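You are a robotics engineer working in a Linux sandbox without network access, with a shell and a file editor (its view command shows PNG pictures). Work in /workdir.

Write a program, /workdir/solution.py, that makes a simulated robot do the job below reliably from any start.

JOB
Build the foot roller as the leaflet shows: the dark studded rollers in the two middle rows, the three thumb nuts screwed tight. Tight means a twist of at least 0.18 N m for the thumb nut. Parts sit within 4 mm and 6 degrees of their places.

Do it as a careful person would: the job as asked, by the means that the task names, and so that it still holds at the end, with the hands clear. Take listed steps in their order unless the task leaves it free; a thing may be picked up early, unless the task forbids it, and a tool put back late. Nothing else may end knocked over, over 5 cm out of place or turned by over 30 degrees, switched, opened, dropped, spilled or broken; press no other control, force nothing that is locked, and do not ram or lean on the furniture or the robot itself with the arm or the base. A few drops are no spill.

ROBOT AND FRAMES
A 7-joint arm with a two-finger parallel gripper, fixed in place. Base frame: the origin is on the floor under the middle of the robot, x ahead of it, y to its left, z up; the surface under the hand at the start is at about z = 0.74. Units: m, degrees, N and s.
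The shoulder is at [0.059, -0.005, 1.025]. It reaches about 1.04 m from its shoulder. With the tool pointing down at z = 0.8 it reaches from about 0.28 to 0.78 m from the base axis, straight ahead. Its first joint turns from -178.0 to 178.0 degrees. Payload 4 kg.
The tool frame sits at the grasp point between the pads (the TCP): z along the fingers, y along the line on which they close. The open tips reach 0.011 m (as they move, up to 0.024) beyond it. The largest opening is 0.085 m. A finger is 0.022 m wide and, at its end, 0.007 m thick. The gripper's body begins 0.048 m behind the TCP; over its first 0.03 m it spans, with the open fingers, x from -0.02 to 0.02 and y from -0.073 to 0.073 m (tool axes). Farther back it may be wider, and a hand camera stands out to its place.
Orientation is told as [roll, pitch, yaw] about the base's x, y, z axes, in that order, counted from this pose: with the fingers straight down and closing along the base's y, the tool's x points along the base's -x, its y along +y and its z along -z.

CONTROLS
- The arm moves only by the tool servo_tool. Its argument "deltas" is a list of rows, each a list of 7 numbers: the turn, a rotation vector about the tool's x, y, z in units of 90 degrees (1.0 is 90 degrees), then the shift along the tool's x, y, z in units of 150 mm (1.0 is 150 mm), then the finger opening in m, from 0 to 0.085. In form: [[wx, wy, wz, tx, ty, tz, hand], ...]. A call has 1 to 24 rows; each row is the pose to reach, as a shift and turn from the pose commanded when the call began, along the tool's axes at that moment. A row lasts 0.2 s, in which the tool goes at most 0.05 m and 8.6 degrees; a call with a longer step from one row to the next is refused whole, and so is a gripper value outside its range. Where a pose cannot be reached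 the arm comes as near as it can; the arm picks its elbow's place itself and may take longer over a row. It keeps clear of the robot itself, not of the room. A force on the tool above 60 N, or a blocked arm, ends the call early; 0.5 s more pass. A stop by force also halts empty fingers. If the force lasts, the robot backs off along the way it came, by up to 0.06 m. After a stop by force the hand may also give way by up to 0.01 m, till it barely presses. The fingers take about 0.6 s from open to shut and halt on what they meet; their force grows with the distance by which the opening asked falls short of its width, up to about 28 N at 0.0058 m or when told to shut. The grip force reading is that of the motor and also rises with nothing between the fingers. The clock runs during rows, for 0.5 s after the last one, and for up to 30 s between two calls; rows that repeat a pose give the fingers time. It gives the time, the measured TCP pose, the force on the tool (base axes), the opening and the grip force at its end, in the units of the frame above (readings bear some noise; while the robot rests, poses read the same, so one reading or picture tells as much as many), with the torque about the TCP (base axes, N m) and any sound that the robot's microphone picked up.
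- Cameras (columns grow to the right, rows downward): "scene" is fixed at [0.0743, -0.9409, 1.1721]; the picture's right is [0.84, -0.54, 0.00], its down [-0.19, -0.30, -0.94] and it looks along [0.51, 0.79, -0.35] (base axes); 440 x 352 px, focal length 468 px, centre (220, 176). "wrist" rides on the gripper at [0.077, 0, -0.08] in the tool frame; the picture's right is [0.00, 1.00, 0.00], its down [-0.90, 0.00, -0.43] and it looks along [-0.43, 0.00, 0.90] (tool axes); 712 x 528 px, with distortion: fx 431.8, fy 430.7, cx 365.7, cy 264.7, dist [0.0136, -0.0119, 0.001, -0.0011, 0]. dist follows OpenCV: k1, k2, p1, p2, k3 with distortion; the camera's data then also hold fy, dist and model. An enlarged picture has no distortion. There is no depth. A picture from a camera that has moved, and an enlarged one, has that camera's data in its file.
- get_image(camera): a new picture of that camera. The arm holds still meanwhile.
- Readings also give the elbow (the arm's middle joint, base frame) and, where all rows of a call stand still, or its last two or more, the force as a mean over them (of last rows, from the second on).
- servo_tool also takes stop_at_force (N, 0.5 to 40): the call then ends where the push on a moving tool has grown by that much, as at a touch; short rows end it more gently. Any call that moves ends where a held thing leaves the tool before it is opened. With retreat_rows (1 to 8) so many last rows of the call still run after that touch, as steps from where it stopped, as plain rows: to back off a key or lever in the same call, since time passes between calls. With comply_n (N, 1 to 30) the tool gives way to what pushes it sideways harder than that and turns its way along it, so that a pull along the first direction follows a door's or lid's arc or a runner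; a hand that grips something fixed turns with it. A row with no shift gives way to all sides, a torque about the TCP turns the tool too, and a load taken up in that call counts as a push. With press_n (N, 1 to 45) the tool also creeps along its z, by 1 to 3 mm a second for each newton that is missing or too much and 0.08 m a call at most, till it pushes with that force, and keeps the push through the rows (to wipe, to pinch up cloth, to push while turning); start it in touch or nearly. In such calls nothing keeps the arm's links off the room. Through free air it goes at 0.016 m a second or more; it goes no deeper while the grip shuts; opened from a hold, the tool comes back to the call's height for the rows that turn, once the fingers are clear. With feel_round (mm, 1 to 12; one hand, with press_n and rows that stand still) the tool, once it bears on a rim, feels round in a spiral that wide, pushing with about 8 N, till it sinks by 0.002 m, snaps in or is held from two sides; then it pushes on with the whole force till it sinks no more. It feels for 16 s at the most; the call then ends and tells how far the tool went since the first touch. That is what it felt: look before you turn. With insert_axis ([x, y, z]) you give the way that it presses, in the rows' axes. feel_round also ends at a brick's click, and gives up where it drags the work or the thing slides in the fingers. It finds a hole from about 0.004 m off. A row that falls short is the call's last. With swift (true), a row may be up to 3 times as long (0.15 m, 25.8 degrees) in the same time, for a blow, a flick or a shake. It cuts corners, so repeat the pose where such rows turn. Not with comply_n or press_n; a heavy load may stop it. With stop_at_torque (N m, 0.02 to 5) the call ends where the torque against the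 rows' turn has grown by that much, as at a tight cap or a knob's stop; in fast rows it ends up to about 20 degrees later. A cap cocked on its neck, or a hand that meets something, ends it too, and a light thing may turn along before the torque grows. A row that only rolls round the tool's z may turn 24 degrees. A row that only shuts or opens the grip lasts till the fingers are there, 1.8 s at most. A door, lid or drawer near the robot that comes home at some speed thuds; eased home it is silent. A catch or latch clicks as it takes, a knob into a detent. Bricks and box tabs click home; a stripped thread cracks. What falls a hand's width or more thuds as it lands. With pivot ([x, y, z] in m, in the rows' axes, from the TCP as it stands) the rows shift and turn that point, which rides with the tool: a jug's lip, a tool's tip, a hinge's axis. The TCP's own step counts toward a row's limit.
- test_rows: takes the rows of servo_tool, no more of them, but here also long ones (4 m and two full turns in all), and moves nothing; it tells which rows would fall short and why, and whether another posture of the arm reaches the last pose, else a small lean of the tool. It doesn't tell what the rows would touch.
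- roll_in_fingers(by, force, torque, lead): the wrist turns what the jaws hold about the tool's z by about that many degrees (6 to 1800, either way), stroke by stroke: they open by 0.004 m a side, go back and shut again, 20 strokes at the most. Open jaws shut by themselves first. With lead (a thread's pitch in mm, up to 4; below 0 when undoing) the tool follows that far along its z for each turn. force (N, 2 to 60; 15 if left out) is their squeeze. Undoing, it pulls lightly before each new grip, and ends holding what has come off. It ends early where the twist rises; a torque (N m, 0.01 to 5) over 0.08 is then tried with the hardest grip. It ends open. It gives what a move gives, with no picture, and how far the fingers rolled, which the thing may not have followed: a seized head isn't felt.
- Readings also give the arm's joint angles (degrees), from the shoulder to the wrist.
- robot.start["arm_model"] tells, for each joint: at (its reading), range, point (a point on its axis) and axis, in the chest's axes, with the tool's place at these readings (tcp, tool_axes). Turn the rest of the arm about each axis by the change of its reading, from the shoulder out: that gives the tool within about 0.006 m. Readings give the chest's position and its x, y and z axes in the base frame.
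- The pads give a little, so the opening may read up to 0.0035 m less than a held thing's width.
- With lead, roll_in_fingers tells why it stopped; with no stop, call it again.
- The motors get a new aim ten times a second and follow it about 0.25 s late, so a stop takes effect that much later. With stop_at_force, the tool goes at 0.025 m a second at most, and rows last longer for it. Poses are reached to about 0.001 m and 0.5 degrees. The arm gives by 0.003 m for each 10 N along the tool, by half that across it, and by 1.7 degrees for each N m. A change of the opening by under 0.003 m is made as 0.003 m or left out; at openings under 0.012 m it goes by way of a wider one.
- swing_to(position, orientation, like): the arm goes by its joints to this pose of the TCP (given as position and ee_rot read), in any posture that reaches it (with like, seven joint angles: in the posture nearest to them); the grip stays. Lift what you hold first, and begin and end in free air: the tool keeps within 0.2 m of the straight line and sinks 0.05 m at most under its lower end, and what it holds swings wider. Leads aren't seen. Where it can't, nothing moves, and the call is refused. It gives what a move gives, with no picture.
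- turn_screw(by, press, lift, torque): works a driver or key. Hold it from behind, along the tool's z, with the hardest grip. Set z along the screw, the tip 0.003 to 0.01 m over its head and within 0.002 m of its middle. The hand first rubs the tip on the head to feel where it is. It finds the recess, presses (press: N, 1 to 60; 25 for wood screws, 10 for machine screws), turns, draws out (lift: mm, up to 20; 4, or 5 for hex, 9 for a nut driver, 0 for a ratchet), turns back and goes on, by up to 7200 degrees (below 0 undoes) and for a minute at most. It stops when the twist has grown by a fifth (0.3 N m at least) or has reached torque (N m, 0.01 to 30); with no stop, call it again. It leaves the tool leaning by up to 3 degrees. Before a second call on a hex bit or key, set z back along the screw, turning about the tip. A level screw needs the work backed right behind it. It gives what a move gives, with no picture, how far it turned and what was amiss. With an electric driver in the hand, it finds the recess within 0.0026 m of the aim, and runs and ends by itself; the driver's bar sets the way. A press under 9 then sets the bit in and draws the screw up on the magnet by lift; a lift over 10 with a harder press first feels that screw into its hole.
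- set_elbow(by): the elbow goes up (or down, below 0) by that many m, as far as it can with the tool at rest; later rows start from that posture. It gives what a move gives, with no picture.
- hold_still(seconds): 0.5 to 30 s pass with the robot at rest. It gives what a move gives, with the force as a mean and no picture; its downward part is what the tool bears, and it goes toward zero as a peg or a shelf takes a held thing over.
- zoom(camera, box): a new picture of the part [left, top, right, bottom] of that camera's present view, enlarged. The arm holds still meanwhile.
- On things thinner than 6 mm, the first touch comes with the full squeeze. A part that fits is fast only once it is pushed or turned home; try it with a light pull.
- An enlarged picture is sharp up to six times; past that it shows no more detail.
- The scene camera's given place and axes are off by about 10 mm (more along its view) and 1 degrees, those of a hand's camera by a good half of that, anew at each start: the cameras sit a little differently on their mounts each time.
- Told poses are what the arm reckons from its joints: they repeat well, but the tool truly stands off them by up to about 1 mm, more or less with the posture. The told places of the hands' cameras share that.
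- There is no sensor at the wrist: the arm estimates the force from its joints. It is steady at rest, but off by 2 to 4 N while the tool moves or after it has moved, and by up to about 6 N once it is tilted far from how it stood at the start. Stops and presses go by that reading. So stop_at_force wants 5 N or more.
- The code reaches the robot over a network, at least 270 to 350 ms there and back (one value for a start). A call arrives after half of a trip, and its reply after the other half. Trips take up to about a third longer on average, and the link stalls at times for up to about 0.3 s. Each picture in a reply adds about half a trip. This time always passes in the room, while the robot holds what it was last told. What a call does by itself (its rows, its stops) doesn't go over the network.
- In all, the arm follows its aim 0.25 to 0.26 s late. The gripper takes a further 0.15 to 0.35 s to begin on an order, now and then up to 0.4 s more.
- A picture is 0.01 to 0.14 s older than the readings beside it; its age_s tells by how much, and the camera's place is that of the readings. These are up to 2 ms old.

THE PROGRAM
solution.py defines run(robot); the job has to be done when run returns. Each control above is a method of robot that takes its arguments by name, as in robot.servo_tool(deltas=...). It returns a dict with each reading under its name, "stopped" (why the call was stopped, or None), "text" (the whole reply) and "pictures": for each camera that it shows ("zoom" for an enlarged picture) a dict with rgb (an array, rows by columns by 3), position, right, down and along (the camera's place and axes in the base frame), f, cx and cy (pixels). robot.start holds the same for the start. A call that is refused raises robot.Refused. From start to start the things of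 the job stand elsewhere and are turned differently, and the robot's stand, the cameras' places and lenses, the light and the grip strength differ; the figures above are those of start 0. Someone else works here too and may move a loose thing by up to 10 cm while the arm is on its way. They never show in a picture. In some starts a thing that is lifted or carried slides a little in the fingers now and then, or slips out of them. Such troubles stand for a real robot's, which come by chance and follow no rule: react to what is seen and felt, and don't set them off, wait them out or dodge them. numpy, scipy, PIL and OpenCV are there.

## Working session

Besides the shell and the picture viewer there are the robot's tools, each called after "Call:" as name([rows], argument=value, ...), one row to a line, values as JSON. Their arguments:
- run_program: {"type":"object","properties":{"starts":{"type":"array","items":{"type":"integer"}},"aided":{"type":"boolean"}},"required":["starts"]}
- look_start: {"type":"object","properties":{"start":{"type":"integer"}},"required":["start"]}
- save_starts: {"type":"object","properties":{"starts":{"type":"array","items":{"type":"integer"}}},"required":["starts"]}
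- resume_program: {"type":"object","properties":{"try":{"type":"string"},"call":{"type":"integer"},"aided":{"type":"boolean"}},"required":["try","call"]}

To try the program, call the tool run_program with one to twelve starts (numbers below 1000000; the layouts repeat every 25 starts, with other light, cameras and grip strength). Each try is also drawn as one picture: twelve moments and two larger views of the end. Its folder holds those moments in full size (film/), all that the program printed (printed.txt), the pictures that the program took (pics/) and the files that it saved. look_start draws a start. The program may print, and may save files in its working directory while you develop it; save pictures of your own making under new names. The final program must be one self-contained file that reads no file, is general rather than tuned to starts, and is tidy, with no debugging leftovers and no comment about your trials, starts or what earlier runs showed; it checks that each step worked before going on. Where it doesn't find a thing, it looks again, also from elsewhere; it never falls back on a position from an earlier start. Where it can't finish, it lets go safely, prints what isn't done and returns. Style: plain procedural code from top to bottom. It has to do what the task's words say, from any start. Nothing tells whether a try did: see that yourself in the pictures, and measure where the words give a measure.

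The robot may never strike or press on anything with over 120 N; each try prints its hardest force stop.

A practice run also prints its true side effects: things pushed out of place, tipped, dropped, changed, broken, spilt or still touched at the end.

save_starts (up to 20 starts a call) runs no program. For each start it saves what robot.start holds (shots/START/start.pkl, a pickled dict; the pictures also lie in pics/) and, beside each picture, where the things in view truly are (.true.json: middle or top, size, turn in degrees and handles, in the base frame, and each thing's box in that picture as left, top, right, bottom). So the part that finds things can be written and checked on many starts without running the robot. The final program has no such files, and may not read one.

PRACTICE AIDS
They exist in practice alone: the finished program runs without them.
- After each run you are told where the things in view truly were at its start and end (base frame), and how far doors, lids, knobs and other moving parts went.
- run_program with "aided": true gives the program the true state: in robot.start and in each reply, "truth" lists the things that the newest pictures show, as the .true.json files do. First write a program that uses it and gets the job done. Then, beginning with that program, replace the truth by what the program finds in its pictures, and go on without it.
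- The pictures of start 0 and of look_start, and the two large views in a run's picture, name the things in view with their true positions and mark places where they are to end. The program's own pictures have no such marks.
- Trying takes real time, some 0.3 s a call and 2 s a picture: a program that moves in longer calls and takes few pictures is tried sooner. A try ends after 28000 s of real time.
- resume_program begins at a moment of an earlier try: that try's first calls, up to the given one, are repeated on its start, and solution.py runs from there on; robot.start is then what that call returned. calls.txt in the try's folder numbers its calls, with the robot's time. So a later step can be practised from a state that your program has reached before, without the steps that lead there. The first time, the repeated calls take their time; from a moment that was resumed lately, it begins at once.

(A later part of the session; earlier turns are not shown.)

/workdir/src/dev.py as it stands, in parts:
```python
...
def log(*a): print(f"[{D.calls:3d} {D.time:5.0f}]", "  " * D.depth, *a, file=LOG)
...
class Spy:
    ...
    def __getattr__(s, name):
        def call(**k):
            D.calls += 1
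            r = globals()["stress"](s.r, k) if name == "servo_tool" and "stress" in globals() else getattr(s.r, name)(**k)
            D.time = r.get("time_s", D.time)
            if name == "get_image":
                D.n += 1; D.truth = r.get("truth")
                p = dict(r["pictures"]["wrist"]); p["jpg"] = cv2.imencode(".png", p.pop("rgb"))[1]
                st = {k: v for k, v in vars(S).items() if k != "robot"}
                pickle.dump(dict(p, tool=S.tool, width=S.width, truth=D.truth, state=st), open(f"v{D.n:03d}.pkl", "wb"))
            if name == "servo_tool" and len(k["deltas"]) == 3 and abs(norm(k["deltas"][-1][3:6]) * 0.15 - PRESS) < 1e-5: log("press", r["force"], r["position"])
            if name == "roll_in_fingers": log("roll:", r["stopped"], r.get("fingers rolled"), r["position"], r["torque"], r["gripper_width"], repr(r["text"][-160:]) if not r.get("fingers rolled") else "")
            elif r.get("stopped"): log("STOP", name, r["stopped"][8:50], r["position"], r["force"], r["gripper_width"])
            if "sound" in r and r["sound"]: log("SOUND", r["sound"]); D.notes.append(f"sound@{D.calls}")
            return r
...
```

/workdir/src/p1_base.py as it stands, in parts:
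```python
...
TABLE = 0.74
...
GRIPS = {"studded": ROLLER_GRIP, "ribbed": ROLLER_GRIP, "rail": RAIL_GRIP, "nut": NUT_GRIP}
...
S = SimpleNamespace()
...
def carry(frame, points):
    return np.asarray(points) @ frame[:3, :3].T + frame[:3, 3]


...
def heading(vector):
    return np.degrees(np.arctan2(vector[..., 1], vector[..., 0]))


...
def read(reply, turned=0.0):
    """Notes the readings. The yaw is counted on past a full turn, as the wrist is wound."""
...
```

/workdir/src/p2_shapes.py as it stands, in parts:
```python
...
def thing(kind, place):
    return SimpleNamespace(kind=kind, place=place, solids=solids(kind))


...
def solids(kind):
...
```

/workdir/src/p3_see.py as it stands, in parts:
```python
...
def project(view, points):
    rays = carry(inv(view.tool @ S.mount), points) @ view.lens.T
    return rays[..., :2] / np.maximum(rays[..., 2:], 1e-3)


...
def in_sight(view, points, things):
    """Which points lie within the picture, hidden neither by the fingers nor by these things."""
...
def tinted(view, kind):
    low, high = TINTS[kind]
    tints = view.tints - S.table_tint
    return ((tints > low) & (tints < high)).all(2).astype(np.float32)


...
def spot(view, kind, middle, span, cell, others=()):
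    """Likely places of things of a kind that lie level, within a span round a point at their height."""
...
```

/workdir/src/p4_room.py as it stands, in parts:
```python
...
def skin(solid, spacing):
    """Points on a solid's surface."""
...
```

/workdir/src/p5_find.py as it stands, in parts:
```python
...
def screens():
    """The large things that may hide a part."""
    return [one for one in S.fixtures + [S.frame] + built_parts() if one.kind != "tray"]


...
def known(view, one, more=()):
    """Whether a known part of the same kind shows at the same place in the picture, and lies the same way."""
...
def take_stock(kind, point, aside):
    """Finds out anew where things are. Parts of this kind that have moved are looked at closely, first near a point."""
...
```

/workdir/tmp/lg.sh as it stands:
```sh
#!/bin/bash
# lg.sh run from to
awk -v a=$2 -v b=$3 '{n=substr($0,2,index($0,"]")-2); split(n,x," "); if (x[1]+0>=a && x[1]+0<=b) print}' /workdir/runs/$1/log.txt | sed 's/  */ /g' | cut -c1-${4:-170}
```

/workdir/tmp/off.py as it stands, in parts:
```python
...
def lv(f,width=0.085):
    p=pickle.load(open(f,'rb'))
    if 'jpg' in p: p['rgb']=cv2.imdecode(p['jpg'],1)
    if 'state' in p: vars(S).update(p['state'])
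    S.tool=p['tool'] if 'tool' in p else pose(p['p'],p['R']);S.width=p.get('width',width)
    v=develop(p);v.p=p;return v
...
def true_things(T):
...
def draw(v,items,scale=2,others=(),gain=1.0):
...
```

Call:
run_program(starts=[8,15], aided=true)

```text
start 8: the program ran to its end; ended at 2451 s after 900 calls; force stops 0; side effects: none; picture: runs/017_start8/film.png
truly, at the start (base frame, m): foot roller frame middle [0.64, -0.1, 0.774], turned -90.0 degrees; ribbed roller middle [0.552, 0.254, 0.762], turned -90.0 degrees; ribbed roller middle [0.614, 0.126, 0.762], turned -90.0 degrees; studded roller middle [0.552, 0.126, 0.762], turned -90.0 degrees; studded roller middle [0.676, 0.254, 0.762], turned -90.0 degrees; studded roller middle [0.676, 0.126, 0.762], turned -90.0 degrees; studded roller middle [0.738, 0.126, 0.762], turned -90.0 degrees; ribbed roller middle [0.614, 0.254, 0.762], turned -90.0 degrees; ribbed roller middle [0.738, 0.254, 0.762], turned -90.0 degrees; cover rail middle [0.645, -0.3, 0.762], turned -90.0 degrees; cover rail middle [0.645, -0.352, 0.762], turned -90.0 degrees; cover rail middle [0.645, -0.404, 0.762], turned -90.0 degrees; thumb nut middle [0.386, -0.241, 0.748], turned 74.0 degrees; thumb nut middle [0.726, -0.489, 0.754], turned -26.0 degrees; thumb nut middle [0.76, -0.574, 0.748], turned -67.0 degrees; roller tray middle [0.645, 0.19, 0.748], turned -90.0 degrees
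truly, at the end (base frame, m): foot roller frame middle [0.64, -0.1, 0.774], turned -90.0 degrees; ribbed roller middle [0.552, 0.254, 0.762], turned -90.0 degrees; ribbed roller middle [0.614, 0.126, 0.762], turned -90.0 degrees; studded roller middle [0.615, -0.041, 0.773], turned -90.0 degrees; studded roller middle [0.615, -0.16, 0.773], turned -90.0 degrees; studded roller middle [0.667, -0.041, 0.773], turned -90.0 degrees; studded roller middle [0.509, -0.184, 0.766], turned 170.0 degrees; ribbed roller middle [0.614, 0.254, 0.762], turned -90.0 degrees; ribbed roller middle [0.738, 0.254, 0.762], turned -90.0 degrees; cover rail middle [0.645, -0.3, 0.762], turned -90.0 degrees; cover rail middle [0.645, -0.352, 0.762], turned -90.0 degrees; cover rail middle [0.645, -0.404, 0.762], turned -90.0 degrees; thumb nut middle [0.386, -0.241, 0.748], turned 74.0 degrees; thumb nut middle [0.726, -0.489, 0.754], turned -26.0 degrees; thumb nut middle [0.76, -0.574, 0.748], turned -67.0 degrees; foot roller leaflet middle [0.877, -0.1, 0.873], turned -90.0 degrees
Not done: studded, ribbed, ribbed, ribbed, ribbed, rail, rail, rail, nut, nut, nut
notes: travel@55 insert@55 travel@111 insert@111 travel@199 insert@199 travel@256 insert@256 travel@348 insert@348 pick@404 plan_grasp@442 plan_grasp@475 plan_grasp@504 travel@560 insert@560 pick@616 pick@659 plan_grasp@697 plan_grasp@736 plan_grasp@801 pick@853 | pics 195 calls 894 cpu 853

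start 15: the program ran to its end; ended at 3955 s after 1485 calls; force stops 0; side effects: none; picture: runs/017_start15/film.png
truly, at the start (base frame, m): foot roller frame middle [0.64, -0.15, 0.774], turned -90.0 degrees; ribbed roller middle [0.552, 0.204, 0.762], turned -90.0 degrees; ribbed roller middle [0.614, 0.076, 0.762], turned -90.0 degrees; studded roller middle [0.552, 0.076, 0.762], turned -90.0 degrees; studded roller middle [0.676, 0.204, 0.762], turned -90.0 degrees; studded roller middle [0.676, 0.076, 0.762], turned -90.0 degrees; studded roller middle [0.738, 0.076, 0.762], turned -90.0 degrees; ribbed roller middle [0.614, 0.204, 0.762], turned -90.0 degrees; ribbed roller middle [0.738, 0.204, 0.762], turned -90.0 degrees; cover rail middle [0.645, -0.35, 0.762], turned -90.0 degrees; cover rail middle [0.645, -0.402, 0.762], turned -90.0 degrees; cover rail middle [0.645, -0.454, 0.762], turned -90.0 degrees; thumb nut middle [0.394, -0.259, 0.748], turned 44.0 degrees; thumb nut middle [0.833, -0.537, 0.748], turned -177.0 degrees; thumb nut middle [0.832, -0.39, 0.748], turned -89.0 degrees
truly, at the end (base frame, m): foot roller frame middle [0.64, -0.151, 0.774], turned -90.0 degrees; ribbed roller middle [0.563, -0.21, 0.773], turned -90.0 degrees; ribbed roller middle [0.562, -0.092, 0.773], turned -90.0 degrees; studded roller middle [0.666, -0.209, 0.773], turned 90.0 degrees; studded roller middle [0.614, -0.21, 0.773], turned -90.0 degrees; studded roller middle [0.614, -0.091, 0.773], turned -89.0 degrees; studded roller middle [0.666, -0.092, 0.773], turned -90.0 degrees; ribbed roller middle [0.719, -0.211, 0.773], turned 90.0 degrees; ribbed roller middle [0.719, -0.092, 0.773], turned -90.0 degrees; cover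 rail middle [0.64, -0.033, 0.789], turned -90.0 degrees; cover rail middle [0.641, -0.15, 0.789], turned -90.0 degrees; cover rail middle [0.64, -0.269, 0.789], turned -90.0 degrees; thumb nut middle [0.64, -0.032, 0.807], turned 52.0 degrees; thumb nut middle [0.64, -0.269, 0.807], turned 173.0 degrees; thumb nut middle [0.64, -0.151, 0.807], turned 42.0 degrees; foot roller leaflet middle [0.877, -0.15, 0.873], turned -90.0 degrees
The foot roller is built.
notes: travel@88 insert@88 travel@176 insert@176 travel@236 insert@236 plan_grasp@296 plan_grasp@329 plan_grasp@397 plan_grasp@444 travel@527 insert@527 travel@648 insert@648 travel@763 insert@763 travel@883 insert@883 travel@998 insert@998 travel@1126 insert@1126 pick@1181 plan_seating@1181 plan_seating@1 | pics 243 calls 1476 cpu 787
```

```bash
cd /workdir; cat > tmp/ev.sh <<'E'
#!/bin/bash
# ev.sh run [from] [to]: the mishaps of a run
/workdir/tmp/lg.sh $1 ${2:-0} ${3:-99999} 230 | grep -E "STOP.*(left the|over|blocked)|STOP.*drop|examine|False|plan_\w+ None|SOUND|Trace|Error|take_stock.*[1-9],|take_stock.*[1-9]\]" | grep -v "insert False\|travel False.*at.*XX" | sed 's/servo_tool //; s/examine None/ex/; s/ cpu[0-9]*//'
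E
chmod +x tmp/ev.sh; sed -i 's/r\["stopped"\]\[8:50\]/r["stopped"][8:42]/' src/dev.py; tmp/ev.sh 017_start8 | grep -v "travel False"; echo; tmp/ev.sh 017_start15 | grep -v "travel False"
```

```text
[ 55 125] STOP STRESS drop [0.6778, 0.128, 0.8584] [0.9, 1.7, -1.7] 0.0
[ 94 211] ex v22 at [677.8 127.9] -> stu[676.6 127.1 763.7] ax[ -1. 100. -2.] zz1.00 m0.47/0.42 err [1.6 1.1 1.7] (tilt 16 yaw -90.0)
[111 269] STOP STRESS drop [0.6761, 0.128, 0.8596] [0.6, -0.1, 0.0] 0.0
[150 355] ex v33 at [676. 127.9] -> stu[677. 127.8 762.4] ax[ -2. 100. -1.] zz1.00 m0.49/0.43 err [1. 0.8 0.4] (tilt 8 yaw -89.0) | stu[739.3 126.7 762.4] ax[ 0. 100. -2.] zz1.00 m0.48/0.42 err [1.3 0.7 0.4] (tilt 0 yaw 
[199 468] STOP STRESS drop [0.6774, 0.1282, 0.8591] [0.6, 0.6, 1.1] 0.0
[238 554] ex v47 at [676.8 128.6] -> stu[677.9 126. 762.6] ax[ 0. 100. -2.] zz1.00 m0.47/0.42 err [1.9 1. 0.6] (tilt 15 yaw -90.0)
[256 614] STOP STRESS drop [0.668, -0.0323, 0.8598] [0.8, 1.0, 0.5] 0.0
[295 701] ex v58 at [668.4 -33.1] -> stu[672.4 24.9 796.9] ax[ 1. 100. -1.] zz1.00 m0.45/0.42 err [1.4 0.9 1.9] (tilt 3 yaw -91.0)
[348 819] STOP STRESS drop [0.6145, -0.1593, 0.8583] [0.9, 1.3, 1.1] 0.0
[387 907] ex v72 at [ 614.4 -159.6] ->
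[396 948] ex v75 at [ 584.6 -248.8] -> stu[ 586.9 -247.3 776.3] ax[100. 0. -1.] zz1.00 m0.31/0.20 err [ 30.9 -103.3 -7.7] (tilt 69 yaw -86.0)
[404 992] see_again False v76 [ 586.9 -247.3 776.3] err [ 30.9 -103.3 -7.7] (tilt 69 yaw -86.0) tool [ 583.9 -272.4 822.2] y176 l35 j[-44. 58. 0. 65. -35. 73. 55.] 
[404 992] pick False w 0.042 [ 583.9 -272.4 822.2] y176 l35 firm True 
[442 1078] ex v86 at [ 583.9 -272.4] -> stu[ 581. -249.1 755.2] ax[ 96. -6. -26.] zz0.96 m0.30/0.25 err [ 25. -105.1 -28.8] (tilt 69 yaw -86.0)
[442 1078] plan_grasp None None 
[475 1164] plan_grasp None None 
[504 1219] plan_grasp None None 
[539 1315] ex v106 at [559.3 -99.8] -> stu[ 557.6 -144.7 783.4] ax[-7. 94. 33.] zz0.94 m0.46/0.39 err [ 1.6 -0.7 -0.6] (tilt 69 yaw -86.0)
[560 1380] STOP STRESS drop [0.6484, -0.1556, 0.8623] [0.9, 0.4, 1.9] 0.0
[599 1469] ex v117 at [ 648.8 -155.6] ->
[608 1508] ex v120 at [ 574.3 -249.9] -> stu[ 584.4 -247. 776.1] ax[100. 0. -1.] zz1.00 m0.32/0.22 err [-30.6 -87. 3.1] (tilt 0 yaw -90.0)
[616 1554] see_again False v121 [ 584.4 -247. 776.1] err [-30.6 -87. 3.1] (tilt 0 yaw -90.0) tool [ 581.6 -272. 821.9] y176 l35 j[-44. 58. 0. 66. -35. 72. 56.] 
[616 1554] pick False w 0.0416 [ 581.6 -272. 821.9] y176 l35 firm True 
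[654 1636] ex v131 at [ 581.6 -272. ] -> stu[ 581.8 -250.5 764. ] ax[ 97. 2. -25.] zz0.97 m0.31/0.23 err [-33.2 -90.5 -9. ] (tilt 0 yaw -90.0)
[659 1671] see_again False v132 [ 581.8 -250.5 764. ] err [-33.2 -90.5 -9. ] (tilt 0 yaw -90.0) tool [ 548.3 -272.9 822.8] y175 l23 j[-28. 57. 26. 64. -39. 82. 54.] 
[659 1671] pick False w 0.0424 [ 548.3 -272.9 822.8] y175 l23 firm True 
[697 1758] ex v142 at [ 548.3 -272.9] -> stu[ 592. -249.5 755.4] ax[100. 0. -1.] zz1.00 m0.32/0.27 err [-23. -89.5 -17.6] (tilt 0 yaw -90.0)
[697 1758] plan_grasp None None 
[733 1867] ex v152 at [ 513.2 -317.9] -> stu[ 574.1 -245.5 754. ] ax[100. 1. -9.] zz1.00 m0.30/0.26 err [ 65.1 -61.5 -12. ] (tilt 28 yaw 170.0)
[736 1907] plan_grasp None None 
[771 1983] ex v162 at [560.2 -99.8] ->
[780 2026] ex v165 at [ 585.9 -248.3] ->
[789 2071] ex v168 at [674.1 22.9] ->
[798 2114] ex v171 at [ 674.9 -223.7] -> stu[ 704.9 -245. 752.2] ax[100. 0. -1.] zz1.00 m0.30/0.20 err [ 89.9 -85. -20.8] (tilt 0 yaw -90.0)
[801 2158] plan_grasp None None 
[836 2239] ex v181 at [560.2 -99.6] ->
[845 2281] ex v184 at [ 568.5 -245.6] -> stu[ 630.8 -246.9 769.5] ax[ 97. 1. -24.] zz0.97 m0.32/0.21 err [ 15.8 -86.9 -3.5] (tilt 0 yaw -90.0)
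[853 2326] see_again False v185 [ 630.8 -246.9 769.5] err [ 15.8 -86.9 -3.5] (tilt 0 yaw -90.0) tool [ 596.2 -263.4 826.2] y174 l23 j[-34. 60. 5. 54. -24. 80. 38.] 
[853 2326] pick False w 0.0416 [ 596.2 -263.4 826.2] y174 l23 firm True 
[891 2413] ex v195 at [ 596.2 -263.4] -> stu[ 664.8 -249.6 765.8] ax[ 98. -0. -20.] zz0.98 m0.32/0.24 err [ 49.8 -89.6 -7.2] (tilt 0 yaw -90.0)

[ 88 177] STOP STRESS drop [0.7021, -0.0069, 0.8585] [0.1, 0.0, -0.9] 0.0
[127 262] ex v25 at [702.1 -7.1] -> stu[738.8 64.4 762.3] ax[ 0. 100. 1.] zz1.00 m0.54/0.47 err [0.8 0.4 0.3] (tilt 40 yaw -90.0)
[176 377] STOP STRESS drop [0.5891, -0.0951, 0.8592] [-0.8, 0.5, 0.4] 0.0
[215 467] ex v39 at [588.7 -95.2] -> stu[573.9 -28. 795.2] ax[ 0. 100. 1.] zz1.00 m0.52/0.47 err [ 0.9 -0. 0.2] (tilt 0 yaw -90.0)
[236 537] STOP STRESS drop [0.6061, -0.1737, 0.8581] [0.1, 1.7, 0.5] 0.0
[275 627] ex v50 at [ 606.7 -174.1] ->
[284 668] ex v53 at [ 572.6 -295. ] ->
[293 710] ex v56 at [ 738.9 -297.7] -> stu[ 708.9 -295. 751.5] ax[100. -0. -1.] zz1.00 m0.32/0.24 err [ 42.9 -203. -21.5] (tilt 45 yaw -90.0)
[296 750] plan_grasp None None 
[329 808] plan_grasp None None 
[367 892] ex v69 at [ 614.2 -209.4] ->
[376 934] ex v72 at [ 582.6 -298.3] ->
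[385 977] ex v75 at [ 665.3 -150.7] ->
[394 1020] ex v78 at [ 610.4 -150.7] ->
[397 1060] plan_grasp None None 
[432 1136] ex v88 at [559.9 -99.8] ->
[441 1176] ex v91 at [ 572.7 -296.3] -> stu[ 694.9 -295.4 751.6] ax[100. -1. -2.] zz1.00 m0.30/0.19 err [ 80.9 -85.4 -21.4] (tilt 0 yaw -90.0)
[444 1220] plan_grasp None None 
[479 1297] ex v101 at [ 559.8 -100. ] ->
[487 1337] ex v102 at [213.1 122.9] -> 
[496 1352] ex v104 at [ 673.6 -135.1] ->
[505 1378] ex v107 at [ 615.5 -271.3] ->
[527 1463] STOP STRESS drop [0.6653, -0.2075, 0.8598] [0.4, 0.9, 0.1] 0.0
[566 1549] ex v118 at [ 665.8 -207.9] -> stu[ 665.2 -209.3 783.7] ax[12. 99. -0.] zz1.00 m0.45/0.40 err [0.2 0.7 0.7] (tilt 110 yaw 83.0)
[648 1716] STOP in row 11: the held thing left the tool; t [0.7262, 0.0202, 0.8612] [1.5, 2.0, -2.6] 0.0
[687 1797] ex v135 at [726.4 19.7] -> rib[725.1 54.5 767.3] ax[ 3. 99. -12.] zz0.99 m0.59/0.56 err [0.1 0.5 0.3] (tilt 24 yaw -92.0)
[763 1961] STOP STRESS drop [0.7127, -0.1902, 0.8609] [0.7, 0.4, -0.2] 0.0
[802 2044] ex v152 at [ 711.8 -190.5] -> rib[ 691.3 -116.9 794.1] ax[ 3. 100. -5.] zz1.00 m0.58/0.54 err [0.3 0.1 1.1] (tilt 23 yaw -92.0)
[883 2220] STOP STRESS drop [0.6355, -0.1505, 0.8557] [0.2, -0.7, -0.4] 0.0
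[922 2298] ex v169 at [ 635.9 -150.1] -> rai[ 641.2 -196.7 798.7] ax[-100. 0. -0.] zz1.00 m0.74/0.69 err [ 0.2 0.3 -0.3] (tilt 0 yaw -90.0)
[998 2452] STOP STRESS drop [0.5676, -0.0971, 0.8564] [-1.1, 0.7, -0.2] 0.0
[1037 2524] ex v186 at [568.1 -97.2] -> nut[ 515.1 -157.1 753.5] ax[-55. -65. 52.] zz0.52 m0.57/0.47 err [ 0.1 -0.1 0.5] (tilt 59 yaw -6.0)
[1126 2891] STOP STRESS drop [0.8162, -0.3958, 0.8931] [-1.4, 1.6, -0.2] 0.0
[1165 2964] ex v202 at [ 816.9 -395.5] -> nut[ 802.5 -431.3 749.1] ax[ 3. -3. -100.] zz-1.00 m0.64/0.59 err [ 0.5 -0.3 1.1] (tilt 180 yaw 7.0)
[1181 2998] pick False w 0.0253 [ 793.4 -431. 801.3] y170 l44 firm False 
[1181 2998] plan_seating None 
[1181 2998] plan_seating None 
[1181 2998] plan_seating None 
[1181 2998] plan_seating None 
[1181 2998] plan_seating None 
[1181 2998] plan_seating None 
[1181 2998] plan_seating None 
[1181 2998] plan_seating None 
[1181 2998] plan_seating None 
[1181 2998] plan_seating None 
[1181 2998] plan_seating None 
[1181 2998] plan_seating None 
[1181 2998] plan_seating None 
[1181 2998] plan_seating None 
[1181 2998] plan_seating None 
[1181 2998] plan_seating None 
[1181 2998] plan_seating None 
[1181 2998] plan_seating None 
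[1181 2998] plan_seating None 
[1181 2998] plan_seating None 
[1181 2998] plan_seating None 
[1181 2998] plan_seating None 
[1181 2998] plan_seating None 
[1181 2998] plan_seating None 
[1181 2998] plan_seating None 
[1181 2998] plan_seating None 
[1181 2998] plan_seating None 
[1181 2998] plan_seating None 
[1181 2998] plan_seating None 
[1181 2998] plan_seating None 
[1181 2998] plan_seating None 
[1181 2998] plan_seating None 
[1181 2998] plan_seating None 
[1181 2998] plan_seating None 
[1181 2998] plan_seating None 
[1181 2998] plan_seating None 
[1181 2998] plan_seating None 
[1181 2998] plan_seating None 
[1181 2998] plan_seating None 
[1181 2998] plan_seating None 
[1181 2998] plan_seating None 
[1181 2998] plan_seating None 
[1181 2998] plan_seating None 
[1181 2998] plan_seating None 
[1181 2998] plan_seating None 
[1181 2998] plan_seating None 
[1181 2998] plan_seating None 
[1181 2998] plan_seating None 
[1181 2998] plan_seating None 
[1181 2998] plan_seating None 
[1181 2998] plan_seating None 
[1181 2998] plan_seating None 
[1181 2998] plan_seating None 
[1181 2998] plan_seating None 
[1181 2998] plan_seating None 
[1181 2998] plan_seating None 
[1181 2998] plan_seating None 
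[1181 2998] plan_seating None 
[1181 2998] plan_seating None 
[1181 2998] plan_seating None 
[1181 2998] plan_seating None 
[1181 2998] plan_seating None 
[1181 2998] plan_seating None 
[1181 2998] plan_seating None 
[1181 2998] plan_seating None 
[1181 2998] plan_seating None 
[1181 2998] plan_seating None 
[1181 2998] plan_seating None 
[1181 2998] plan_seating None 
[1181 2998] plan_seating None 
[1181 2998] plan_seating None 
[1181 2998] plan_seating None 
[1181 2998] plan_seating None 
[1181 2998] plan_seating None 
[1181 2998] plan_seating None 
[1181 2998] plan_seating None 
[1181 2998] plan_seating None 
[1181 2998] plan_seating None 
[1181 2998] plan_seating None 
[1181 2998] plan_seating None 
[1181 2998] plan_seating None 
[1181 2998] plan_seating None 
[1181 2998] plan_seating None 
[1181 2998] plan_seating None 
[1181 2998] plan_seating None 
[1181 2998] plan_seating None 
[1181 2998] plan_seating None 
[1181 2998] plan_seating None 
[1181 2998] plan_seating None 
[1181 2998] plan_seating None 
[1181 2998] plan_seating None 
[1181 2998] plan_seating None 
[1181 2998] plan_seating None 
[1181 2998] plan_seating None 
[1181 2998] plan_seating None 
[1181 2998] plan_seating None 
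[1181 2998] plan_seating None 
[1181 2998] plan_seating None 
[1181 2998] plan_seating None 
[1181 2998] plan_seating None 
[1181 2998] plan_seating None 
[1181 2998] plan_seating None 
[1181 2998] plan_seating None 
[1181 2998] plan_seating None 
[1181 2998] plan_seating None 
[1181 2998] plan_seating None 
[1181 2998] plan_seating None 
[1181 2998] plan_seating None 
[1181 2998] plan_seating None 
[1181 2998] plan_seating None 
[1181 2998] plan_seating None 
[1181 2998] plan_seating None 
[1181 2998] plan_seating None 
[1181 2998] plan_seating None 
[1181 2998] plan_seating None 
[1181 2998] plan_seating None 
[1181 2998] plan_seating None 
[1181 2998] plan_seating None 
[1181 2998] plan_seating None 
[1181 2998] plan_seating None 
[1181 2998] plan_seating None 
[1181 2998] plan_seating None 
[1181 2998] plan_seating None 
[1181 2998] plan_seating None 
[1181 2998] plan_seating None 
[1181 2998] plan_seating None 
[1181 2998] plan_seating None 
[1181 2998] plan_seating None 
[1181 2998] plan_seating None 
[1181 2998] plan_seating None 
[1181 2998] plan_seating None 
[1181 2998] plan_seating None 
[1181 2998] plan_seating None 
[1181 2998] plan_seating None 
[1181 2998] plan_seating None 
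[1181 2998] plan_seating None 
[1181 2998] plan_seating None 
[1181 2998] plan_seating None 
[1181 2998] plan_seating None 
[1181 2998] plan_seating None 
[1181 2998] plan_seating None 
[1181 2998] plan_seating None 
[1181 2998] plan_seating None 
[1181 2998] plan_seating None 
[1181 2998] plan_seating None 
[1181 2998] plan_seating None 
[1181 2998] plan_seating None 
[1181 2998] plan_seating None 
[1181 2998] plan_seating None 
[1181 2998] plan_seating None 
[1181 2998] plan_seating None 
[1181 2998] plan_seating None 
[1181 2998] plan_seating None 
[1181 2998] plan_seating None 
[1181 2998] plan_seating None 
[1181 2998] plan_seating None 
[1181 2998] plan_seating None 
[1181 2998] plan_seating None 
[1181 2998] plan_seating None 
[1181 2998] plan_seating None 
[1181 2998] plan_seating None 
[1181 2998] plan_seating None 
[1181 2998] plan_seating None 
[1181 2998] plan_seating None 
[1181 2998] plan_seating None 
[1181 2998] plan_seating None 
[1181 2998] plan_seating None 
[1181 2998] plan_seating None 
[1181 2998] plan_seating None 
[1181 2998] plan_seating None 
[1181 2998] plan_seating None 
[1181 2998] plan_seating None 
[1181 2998] plan_seating None 
[1181 2998] plan_seating None 
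[1181 2998] plan_seating None 
[1181 2998] plan_seating None 
[1181 2998] plan_seating None 
[1181 2998] plan_seating None 
[1181 2998] plan_seating None 
[1181 2998] plan_seating None 
[1181 2998] plan_seating None 
[1181 2998] plan_seating None 
[1181 2998] plan_seating None 
[1181 2998] plan_seating None 
[1181 2998] plan_seating None 
[1181 2998] plan_seating None 
[1181 2998] plan_seating None 
[1181 2998] plan_seating None 
[1181 2998] plan_seating None 
[1181 2998] plan_seating None 
[1181 2998] plan_seating None 
[1181 2998] plan_seating None 
[1181 2998] plan_seating None 
[1181 2998] plan_seating None 
[1181 2998] plan_seating None 
[1181 2998] plan_seating None 
[1181 2998] plan_seating None 
[1181 2998] plan_seating None 
[1181 2998] plan_seating None 
[1181 2998] plan_seating None 
[1181 2998] plan_seating None 
[1181 2998] plan_seating None 
[1181 2998] plan_seating None 
[1181 2998] plan_seating None 
[1181 2998] plan_seating None 
[1181 2998] plan_seating None 
[1181 2998] plan_seating None 
[1181 2998] plan_seating None 
[1181 2998] plan_seating None 
[1181 2998] plan_seating None 
[1181 2998] plan_seating None 
[1181 2998] plan_seating None 
[1181 2998] plan_seating None 
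[1181 2998] plan_seating None 
[1181 2998] plan_seating None 
[1181 2998] plan_seating None 
[1181 2998] plan_seating None 
[1181 2998] plan_seating None 
[1181 2998] plan_seating None 
[1181 2998] plan_seating None 
[1181 2998] plan_seating None 
[1181 2998] plan_seating None 
[1181 2998] plan_seating None 
[1181 2998] plan_seating None 
[1181 2998] plan_seating None 
[1181 2998] plan_seating None 
[1181 2998] plan_seating None 
[1181 2998] plan_seating None 
[1181 2998] plan_seating None 
[1181 2998] plan_seating None 
[1181 2998] plan_seating None 
[1181 2998] plan_seating None 
[1181 2998] plan_seating None 
[1181 2998] plan_seating None 
[1181 2998] plan_seating None 
[1181 2998] plan_seating None 
[1181 2998] plan_seating None 
[1181 2998] plan_seating None 
[1181 2998] plan_seating None 
[1181 2998] plan_seating None 
[1181 2998] plan_seating None 
[1181 2998] plan_seating None 
[1181 2998] plan_seating None 
[1181 2998] plan_seating None 
[1181 2998] plan_seating None 
[1181 2998] plan_seating None 
[1181 2998] plan_seating None 
[1181 2998] plan_seating None 
[1181 2998] plan_seating None 
[1181 2998] plan_seating None 
[1181 2998] plan_seating None 
[1181 2998] plan_seating None 
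[1181 2998] plan_seating None 
[1181 2998] plan_seating None 
[1181 2998] plan_seating None 
[1181 2998] plan_seating None 
[1181 2998] plan_seating None 
[1181 2998] plan_seating None 
[1181 2998] plan_seating None 
[1181 2998] plan_seating None 
[1181 2998] plan_seating None 
[1181 2998] plan_seating None 
[1181 2998] plan_seating None 
[1181 2998] plan_seating None 
[1181 2998] plan_seating None 
[1181 2998] plan_seating None 
[1221 3074] ex v213 at [ 793.7 -431.2] -> nut[ 812.2 -410.9 753.1] ax[-45. -90. 0.] zz0.00 m0.50/0.50 err [0.2 0.1 0.1] (tilt 90 yaw -26.0)
[1237 3113] pick False w 0.0172 [ 803. -410.5 804.8] y168 l44 firm False 
[1237 3113] plan_seating None 
[1237 3113] plan_seating None 
[1237 3113] plan_seating None 
[1237 3113] plan_seating None 
[1237 3113] plan_seating None 
[1237 3113] plan_seating None 
[1237 3113] plan_seating None 
[1237 3113] plan_seating None 
[1237 3113] plan_seating None 
[1237 3113] plan_seating None 
[1237 3113] plan_seating None 
[1237 3113] plan_seating None 
[1237 3113] plan_seating None 
[1237 3113] plan_seating None 
[1237 3113] plan_seating None 
[1237 3113] plan_seating None 
[1237 3113] plan_seating None 
[1237 3113] plan_seating None 
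[1237 3113] plan_seating None 
[1237 3113] plan_seating None 
[1237 3113] plan_seating None 
[1237 3113] plan_seating None 
[1237 3113] plan_seating None 
[1237 3113] plan_seating None 
[1237 3113] plan_seating None 
[1237 3113] plan_seating None 
[1237 3113] plan_seating None 
[1237 3113] plan_seating None 
[1237 3113] plan_seating None 
[1237 3113] plan_seating None 
[1237 3113] plan_seating None 
[1237 3113] plan_seating None 
[1237 3113] plan_seating None 
[1237 3113] plan_seating None 
[1237 3113] plan_seating None 
[1237 3113] plan_seating None 
[1237 3113] plan_seating None 
[1237 3113] plan_seating None 
[1237 3113] plan_seating None 
[1237 3113] plan_seating None 
[1237 3113] plan_seating None 
[1237 3113] plan_seating None 
[1237 3113] plan_seating None 
[1237 3113] plan_seating None 
[1237 3113] plan_seating None 
[1237 3113] plan_seating None 
[1237 3113] plan_seating None 
[1237 3113] plan_seating None 
[1237 3113] plan_seating None 
[1237 3113] plan_seating None 
[1237 3113] plan_seating None 
[1237 3113] plan_seating None 
[1237 3113] plan_seating None 
[1237 3113] plan_seating None 
[1237 3113] plan_seating None 
[1237 3113] plan_seating None 
[1237 3113] plan_seating None 
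[1237 3113] plan_seating None 
[1237 3113] plan_seating None 
[1237 3113] plan_seating None 
[1237 3113] plan_seating None 
[1237 3113] plan_seating None 
[1237 3113] plan_seating None 
[1237 3113] plan_seating None 
[1237 3113] plan_seating None 
[1237 3113] plan_seating None 
[1237 3113] plan_seating None 
[1237 3113] plan_seating None 
[1237 3113] plan_seating None 
[1237 3113] plan_seating None 
[1237 3113] plan_seating None 
[1237 3113] plan_seating None 
[1237 3113] plan_seating None 
[1237 3113] plan_seating None 
[1237 3113] plan_seating None 
[1237 3113] plan_seating None 
[1237 3113] plan_seating None 
[1237 3113] plan_seating None 
[1237 3113] plan_seating None 
[1237 3113] plan_seating None 
[1237 3113] plan_seating None 
[1237 3113] plan_seating None 
[1237 3113] plan_seating None 
[1237 3113] plan_seating None 
[1237 3113] plan_seating None 
[1237 3113] plan_seating None 
[1237 3113] plan_seating None 
[1237 3113] plan_seating None 
[1237 3113] plan_seating None 
[1237 3113] plan_seating None 
[1237 3113] plan_seating None 
[1237 3113] plan_seating None 
[1237 3113] plan_seating None 
[1237 3113] plan_seating None 
[1237 3113] plan_seating None 
[1237 3113] plan_seating None 
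[1237 3113] plan_seating None 
[1237 3113] plan_seating None 
[1237 3113] plan_seating None 
[1237 3113] plan_seating None 
[1237 3113] plan_seating None 
[1237 3113] plan_seating None 
[1237 3113] plan_seating None 
[1237 3113] plan_seating None 
[1237 3113] plan_seating None 
[1237 3113] plan_seating None 
[1237 3113] plan_seating None 
[1237 3113] plan_seating None 
[1237 3113] plan_seating None 
[1237 3113] plan_seating None 
[1237 3113] plan_seating None 
[1237 3113] plan_seating None 
[1237 3113] plan_seating None 
[1237 3113] plan_seating None 
[1283 3211] ex v224 at [ 418. -399.7] -> nut[ 442.2 -400.8 753.6] ax[ -2. 100. -1.] zz-0.01 m0.47/0.47 err [ 0.2 -0.8 0.6] (tilt 90 yaw -179.0)
[1372 3572] STOP STRESS drop [0.8251, -0.5303, 0.8525] [-0.9, 3.4, 0.4] 0.0
[1411 3647] ex v239 at [ 824.9 -530.3] -> nut[ 832.3 -537. 748.9] ax[ -1. 3. 100.] zz1.00 m0.70/0.69 err [0.3 0. 0.9] (tilt 0 yaw -165.0)
```

```bash
cd /workdir; sed -i "s/ | sed 's\/servo_tool/ | uniq | sed 's\/servo_tool/" tmp/ev.sh; cat > tmp/d3.py <<'E'
exec(open('/workdir/tmp/off.py').read())
ims=[]
for run,n,pt in (('017_start8',72,(.6144,-.1596)),('017_start8',117,(.6488,-.1556)),('017_start15',50,(.6067,-.1741))):
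    vs=[lv(f'runs/{run}/v{i:03d}.pkl') for i in range(n-2,n+1)]
    T=[t for t in true_things(vs[0].p['truth']) if t.kind=='studded']
    print(run,n,[t.place[:3,3]*1000 for t in T], 'loose',[o.place[:3,3]*1000 for o in S.loose if o.kind=='studded'])
    point=np.r_[pt,TABLE+.035]
    for v in vs:
        for h in (-.015,.015):
            g=[thing('studded',p) for p in spot(v,'studded',point+h*Z,.17,.0015,screens()[:1])]
            print('  ',[(tuple((q.place[:2,3]*1000).round().astype(int).tolist()),round(heading(q.place[:3,0])),'K'*known(v,q)) for q in g[:6]])
    ims.append(np.hstack([cv2.resize(draw(v,[],1),None,fx=.7,fy=.7,interpolation=3) for v in vs]))
cv2.imwrite('tmp/a.png',np.vstack(ims))
E
python tmp/d3.py
```

```text
017_start8 72 [array([615., -41., 773.]), array([676., 254., 762.]), array([667., -41., 773.]), array([ 556., -144.,  784.])] loose [array([677.19, 256.64, 762.49])]
   [((631, -97), 179, ''), ((688, -98), 0, ''), ((677, -98), 0, ''), ((632, -254), 0, ''), ((620, -254), 0, ''), ((596, -254), 0, '')]
   [((613, -106), 0, ''), ((661, -106), 0, ''), ((676, -235), 0, ''), ((617, -73), 90, ''), ((686, -235), 0, ''), ((557, -145), 90, '')]
   [((619, -104), 0, ''), ((665, -104), 0, ''), ((649, -44), 90, ''), ((608, -100), 0, ''), ((649, -34), 90, ''), ((638, -43), 87, '')]
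   [((595, -290), 0, ''), ((667, -209), 0, ''), ((616, -209), 179, ''), ((665, -41), 90, 'K'), ((619, -41), 90, 'K'), ((614, -103), 2, '')]
   [((656, -247), 179, ''), ((607, -247), 0, ''), ((665, -247), 0, ''), ((617, -247), 0, ''), ((641, -247), 0, ''), ((598, -247), 0, '')]
   [((653, -247), 0, ''), ((608, -247), 0, ''), ((643, -247), 0, ''), ((667, -112), 0, ''), ((614, -112), 0, ''), ((559, -146), 101, '')]
017_start8 117 [array([615., -41., 773.]), array([ 615., -160.,  773.]), array([667., -41., 773.]), array([ 509., -184.,  766.])] loose []
   [((685, -97), 0, ''), ((674, -97), 0, ''), ((629, -253), 0, ''), ((715, -253), 0, ''), ((647, -253), 0, ''), ((724, -253), 0, '')]
   [((766, -223), 90, ''), ((622, -43), 90, ''), ((622, -67), 90, ''), ((622, -55), 90, ''), ((658, -105), 2, ''), ((608, -157), 90, 'K')]
   [((662, -103), 179, ''), ((647, -43), 90, ''), ((668, -39), 92, 'K'), ((673, -100), 0, ''), ((616, -100), 179, ''), ((649, -69), 87, '')]
   [((599, -289), 0, ''), ((667, -208), 179, ''), ((622, -42), 90, 'K'), ((670, -42), 90, 'K'), ((652, -42), 90, ''), ((652, -54), 90, '')]
   [((701, -246), 0, ''), ((653, -246), 0, ''), ((643, -246), 0, ''), ((676, -246), 0, ''), ((664, -246), 0, ''), ((691, -246), 0, '')]
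   [((689, -246), 0, ''), ((640, -246), 0, ''), ((668, -246), 0, ''), ((530, -190), 173, ''), ((559, -193), 179, ''), ((620, -162), 92, 'K')]
017_start15 50 [array([213., 123., 756.]), array([676., 204., 762.]), array([614., -91., 773.]), array([666., -92., 773.])] loose [array([676.63, 205.51, 761.78])]
   [((686, -149), 0, ''), ((619, -149), 0, ''), ((629, -149), 0, ''), ((667, -93), 90, ''), ((635, -87), 90, ''), ((686, -84), 90, '')]
   [((655, -155), 0, ''), ((605, -155), 0, ''), ((557, -260), 0, ''), ((616, -108), 90, ''), ((616, -117), 90, ''), ((659, -42), 179, '')]
   [((608, -155), 2, ''), ((619, -155), 179, ''), ((668, -93), 90, 'K'), ((665, -156), 2, ''), ((614, -102), 90, 'K'), ((668, -104), 90, 'K')]
   [((616, -93), 90, 'K'), ((662, -89), 90, 'K'), ((595, -323), 0, ''), ((616, -107), 90, 'K'), ((665, -255), 0, ''), ((632, -92), 90, '')]
   [((583, -299), 0, ''), ((653, -299), 0, ''), ((596, -299), 0, ''), ((629, -299), 0, ''), ((643, -299), 0, ''), ((607, -299), 0, '')]
   [((613, -159), 0, ''), ((665, -159), 0, ''), ((593, -294), 0, ''), ((616, -266), 179, ''), ((616, -294), 0, ''), ((605, -294), 0, '')]
```

View /workdir/tmp/a.png

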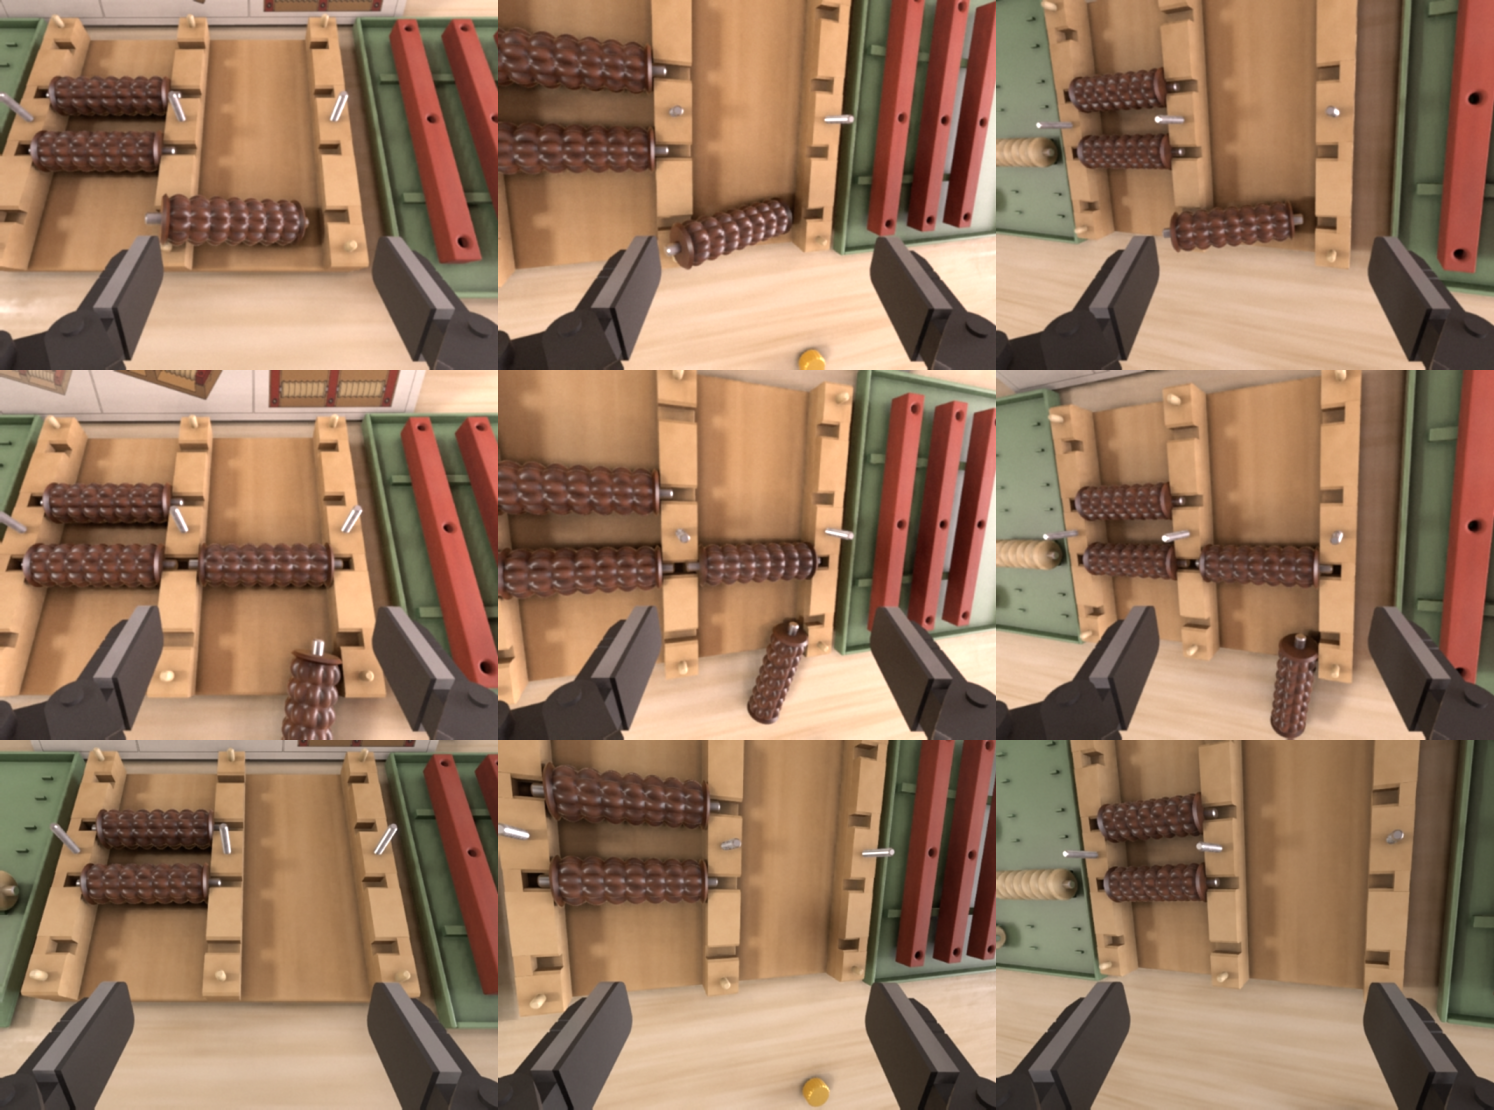

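```bash
cd /workdir; cat > tmp/d4.py <<'E'
exec(open('/workdir/tmp/off.py').read())
def busy(v,t=0.012):
    g=cv2.GaussianBlur(np.log(v.image.mean(2).clip(0)+0.1),(0,0),1.2)
    m=np.hypot(cv2.Sobel(g,cv2.CV_32F,1,0),cv2.Sobel(g,cv2.CV_32F,0,1))/8
    return m
ims=[]
for f in ('017_start8/v071','017_start15/v151','016_start20/v043','016_start23/v004'):
    v=lv(f'runs/{f}.pkl')
    if not hasattr(S,'table_tint'): pass
    m=busy(v)
    b=cv2.GaussianBlur((m>0.008).astype(np.float32),(0,0),8)
    a=np.dstack([tinted(v,'studded'),tinted(v,'ribbed'),0*b])*255
    row=[draw(v,[],1),cv2.cvtColor((m*255/0.03).clip(0,255).astype(np.uint8),8),cv2.applyColorMap((b*255).astype(np.uint8),2),a.astype(np.uint8)]
    ims.append(np.hstack([cv2.resize(x,None,fx=.55,fy=.55,interpolation=3) for x in row]))
cv2.imwrite('tmp/a.png',np.vstack(ims))
E
python tmp/d4.py
```

```text
(no output)
```

View /workdir/tmp/a.png

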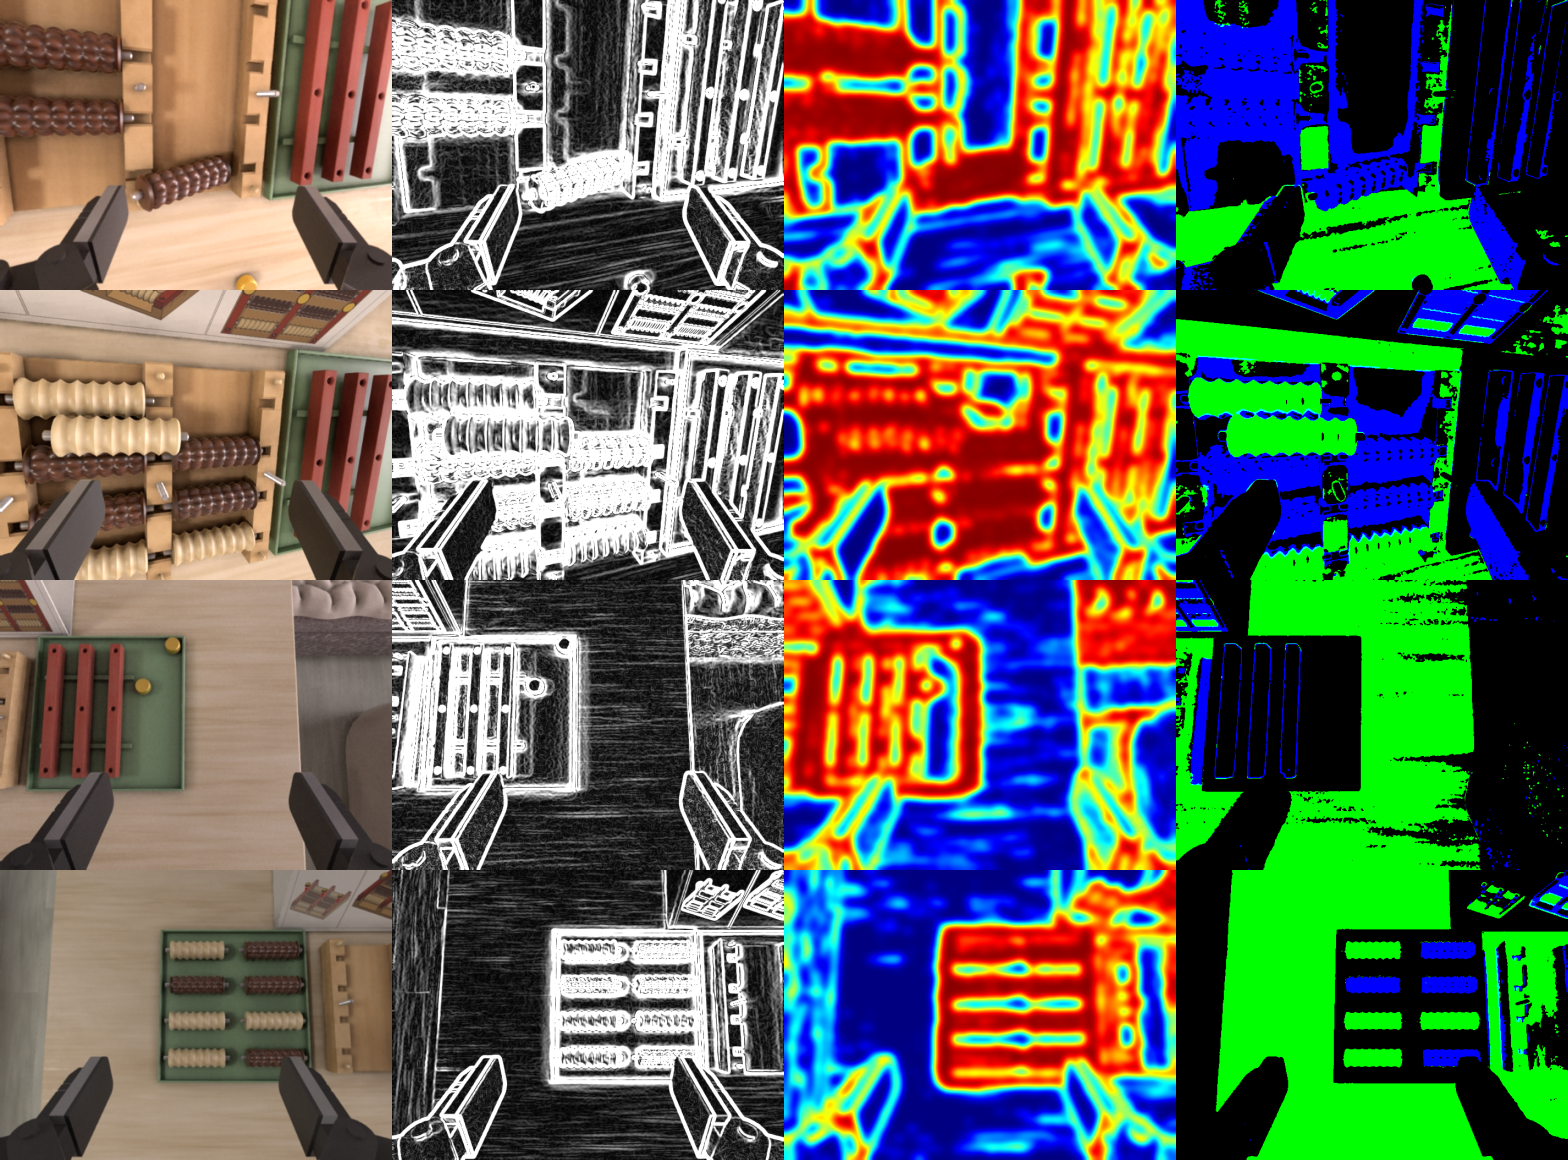

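```bash
cd /workdir; cat > tmp/d5.py <<'E'
exec(open('/workdir/tmp/off.py').read())
from scipy.ndimage import gaussian_filter
def bins(v):
    return tuple((((v.tints-S.table_tint)/(0.025,0.04,0.2))+(12,14,16)).clip(0,47).astype(int).transpose(2,0,1))
def hist(b):
    h=np.zeros((48,)*3); np.add.at(h,b,1); return gaussian_filter(h,0.8)/h.sum()
def body(v,one,scale=0.8):
    pts=carry(one.place,skin(solids(one.kind)[0],0.004)*scale)
    m=np.zeros(v.image.shape[:2],np.uint8)
    cv2.fillConvexPoly(m,cv2.convexHull(project(v,pts).clip(-999,1999).astype(np.int32)),1)
    return m>0
def learn(run):
    vs=[lv(f'runs/{run}/v{i:03d}.pkl') for i in range(1,8)]
    lv(f'runs/{run}/v012.pkl')
    out={}
    for k in GRIPS:
        B=[]
        for v in vs:
            b=np.array(bins(v))
            for one in S.loose:
                if one.kind==k and in_sight(v,carry(one.place,skin(solids(k)[0],0.02)),screens()).all(): B.append(b[:,body(v,one)])
        out[k]=hist(tuple(np.hstack(B)))
    return out
if __name__=='__main__':
  ims=[]
  for run,ns in (('017_start8',(71,116)),('017_start15',(151,185)),('016_start20',(64,)),('016_start23',(77,))):
    H=learn(run)
    for n in ns:
        v=lv(f'runs/{run}/v{n:03d}.pkl'); b=bins(v); hb=hist(tuple(x.ravel() for x in b))
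        P={k:(H[k]/(H[k]+2*hb+1e-5))[b] for k in GRIPS}
        row=[draw(v,[],1),(np.dstack([P['studded']]*3)*255).astype(np.uint8),(np.dstack([P['ribbed']]*3)*255).astype(np.uint8),(np.dstack([0*P['nut'],P['nut'],P['rail']])*255).astype(np.uint8)]
        ims.append(np.hstack([cv2.resize(x,None,fx=.45,fy=.45,interpolation=3) for x in row]))
  cv2.imwrite('tmp/a.png',np.vstack(ims))
E
python tmp/d5.py
```

```text
(no output)
```

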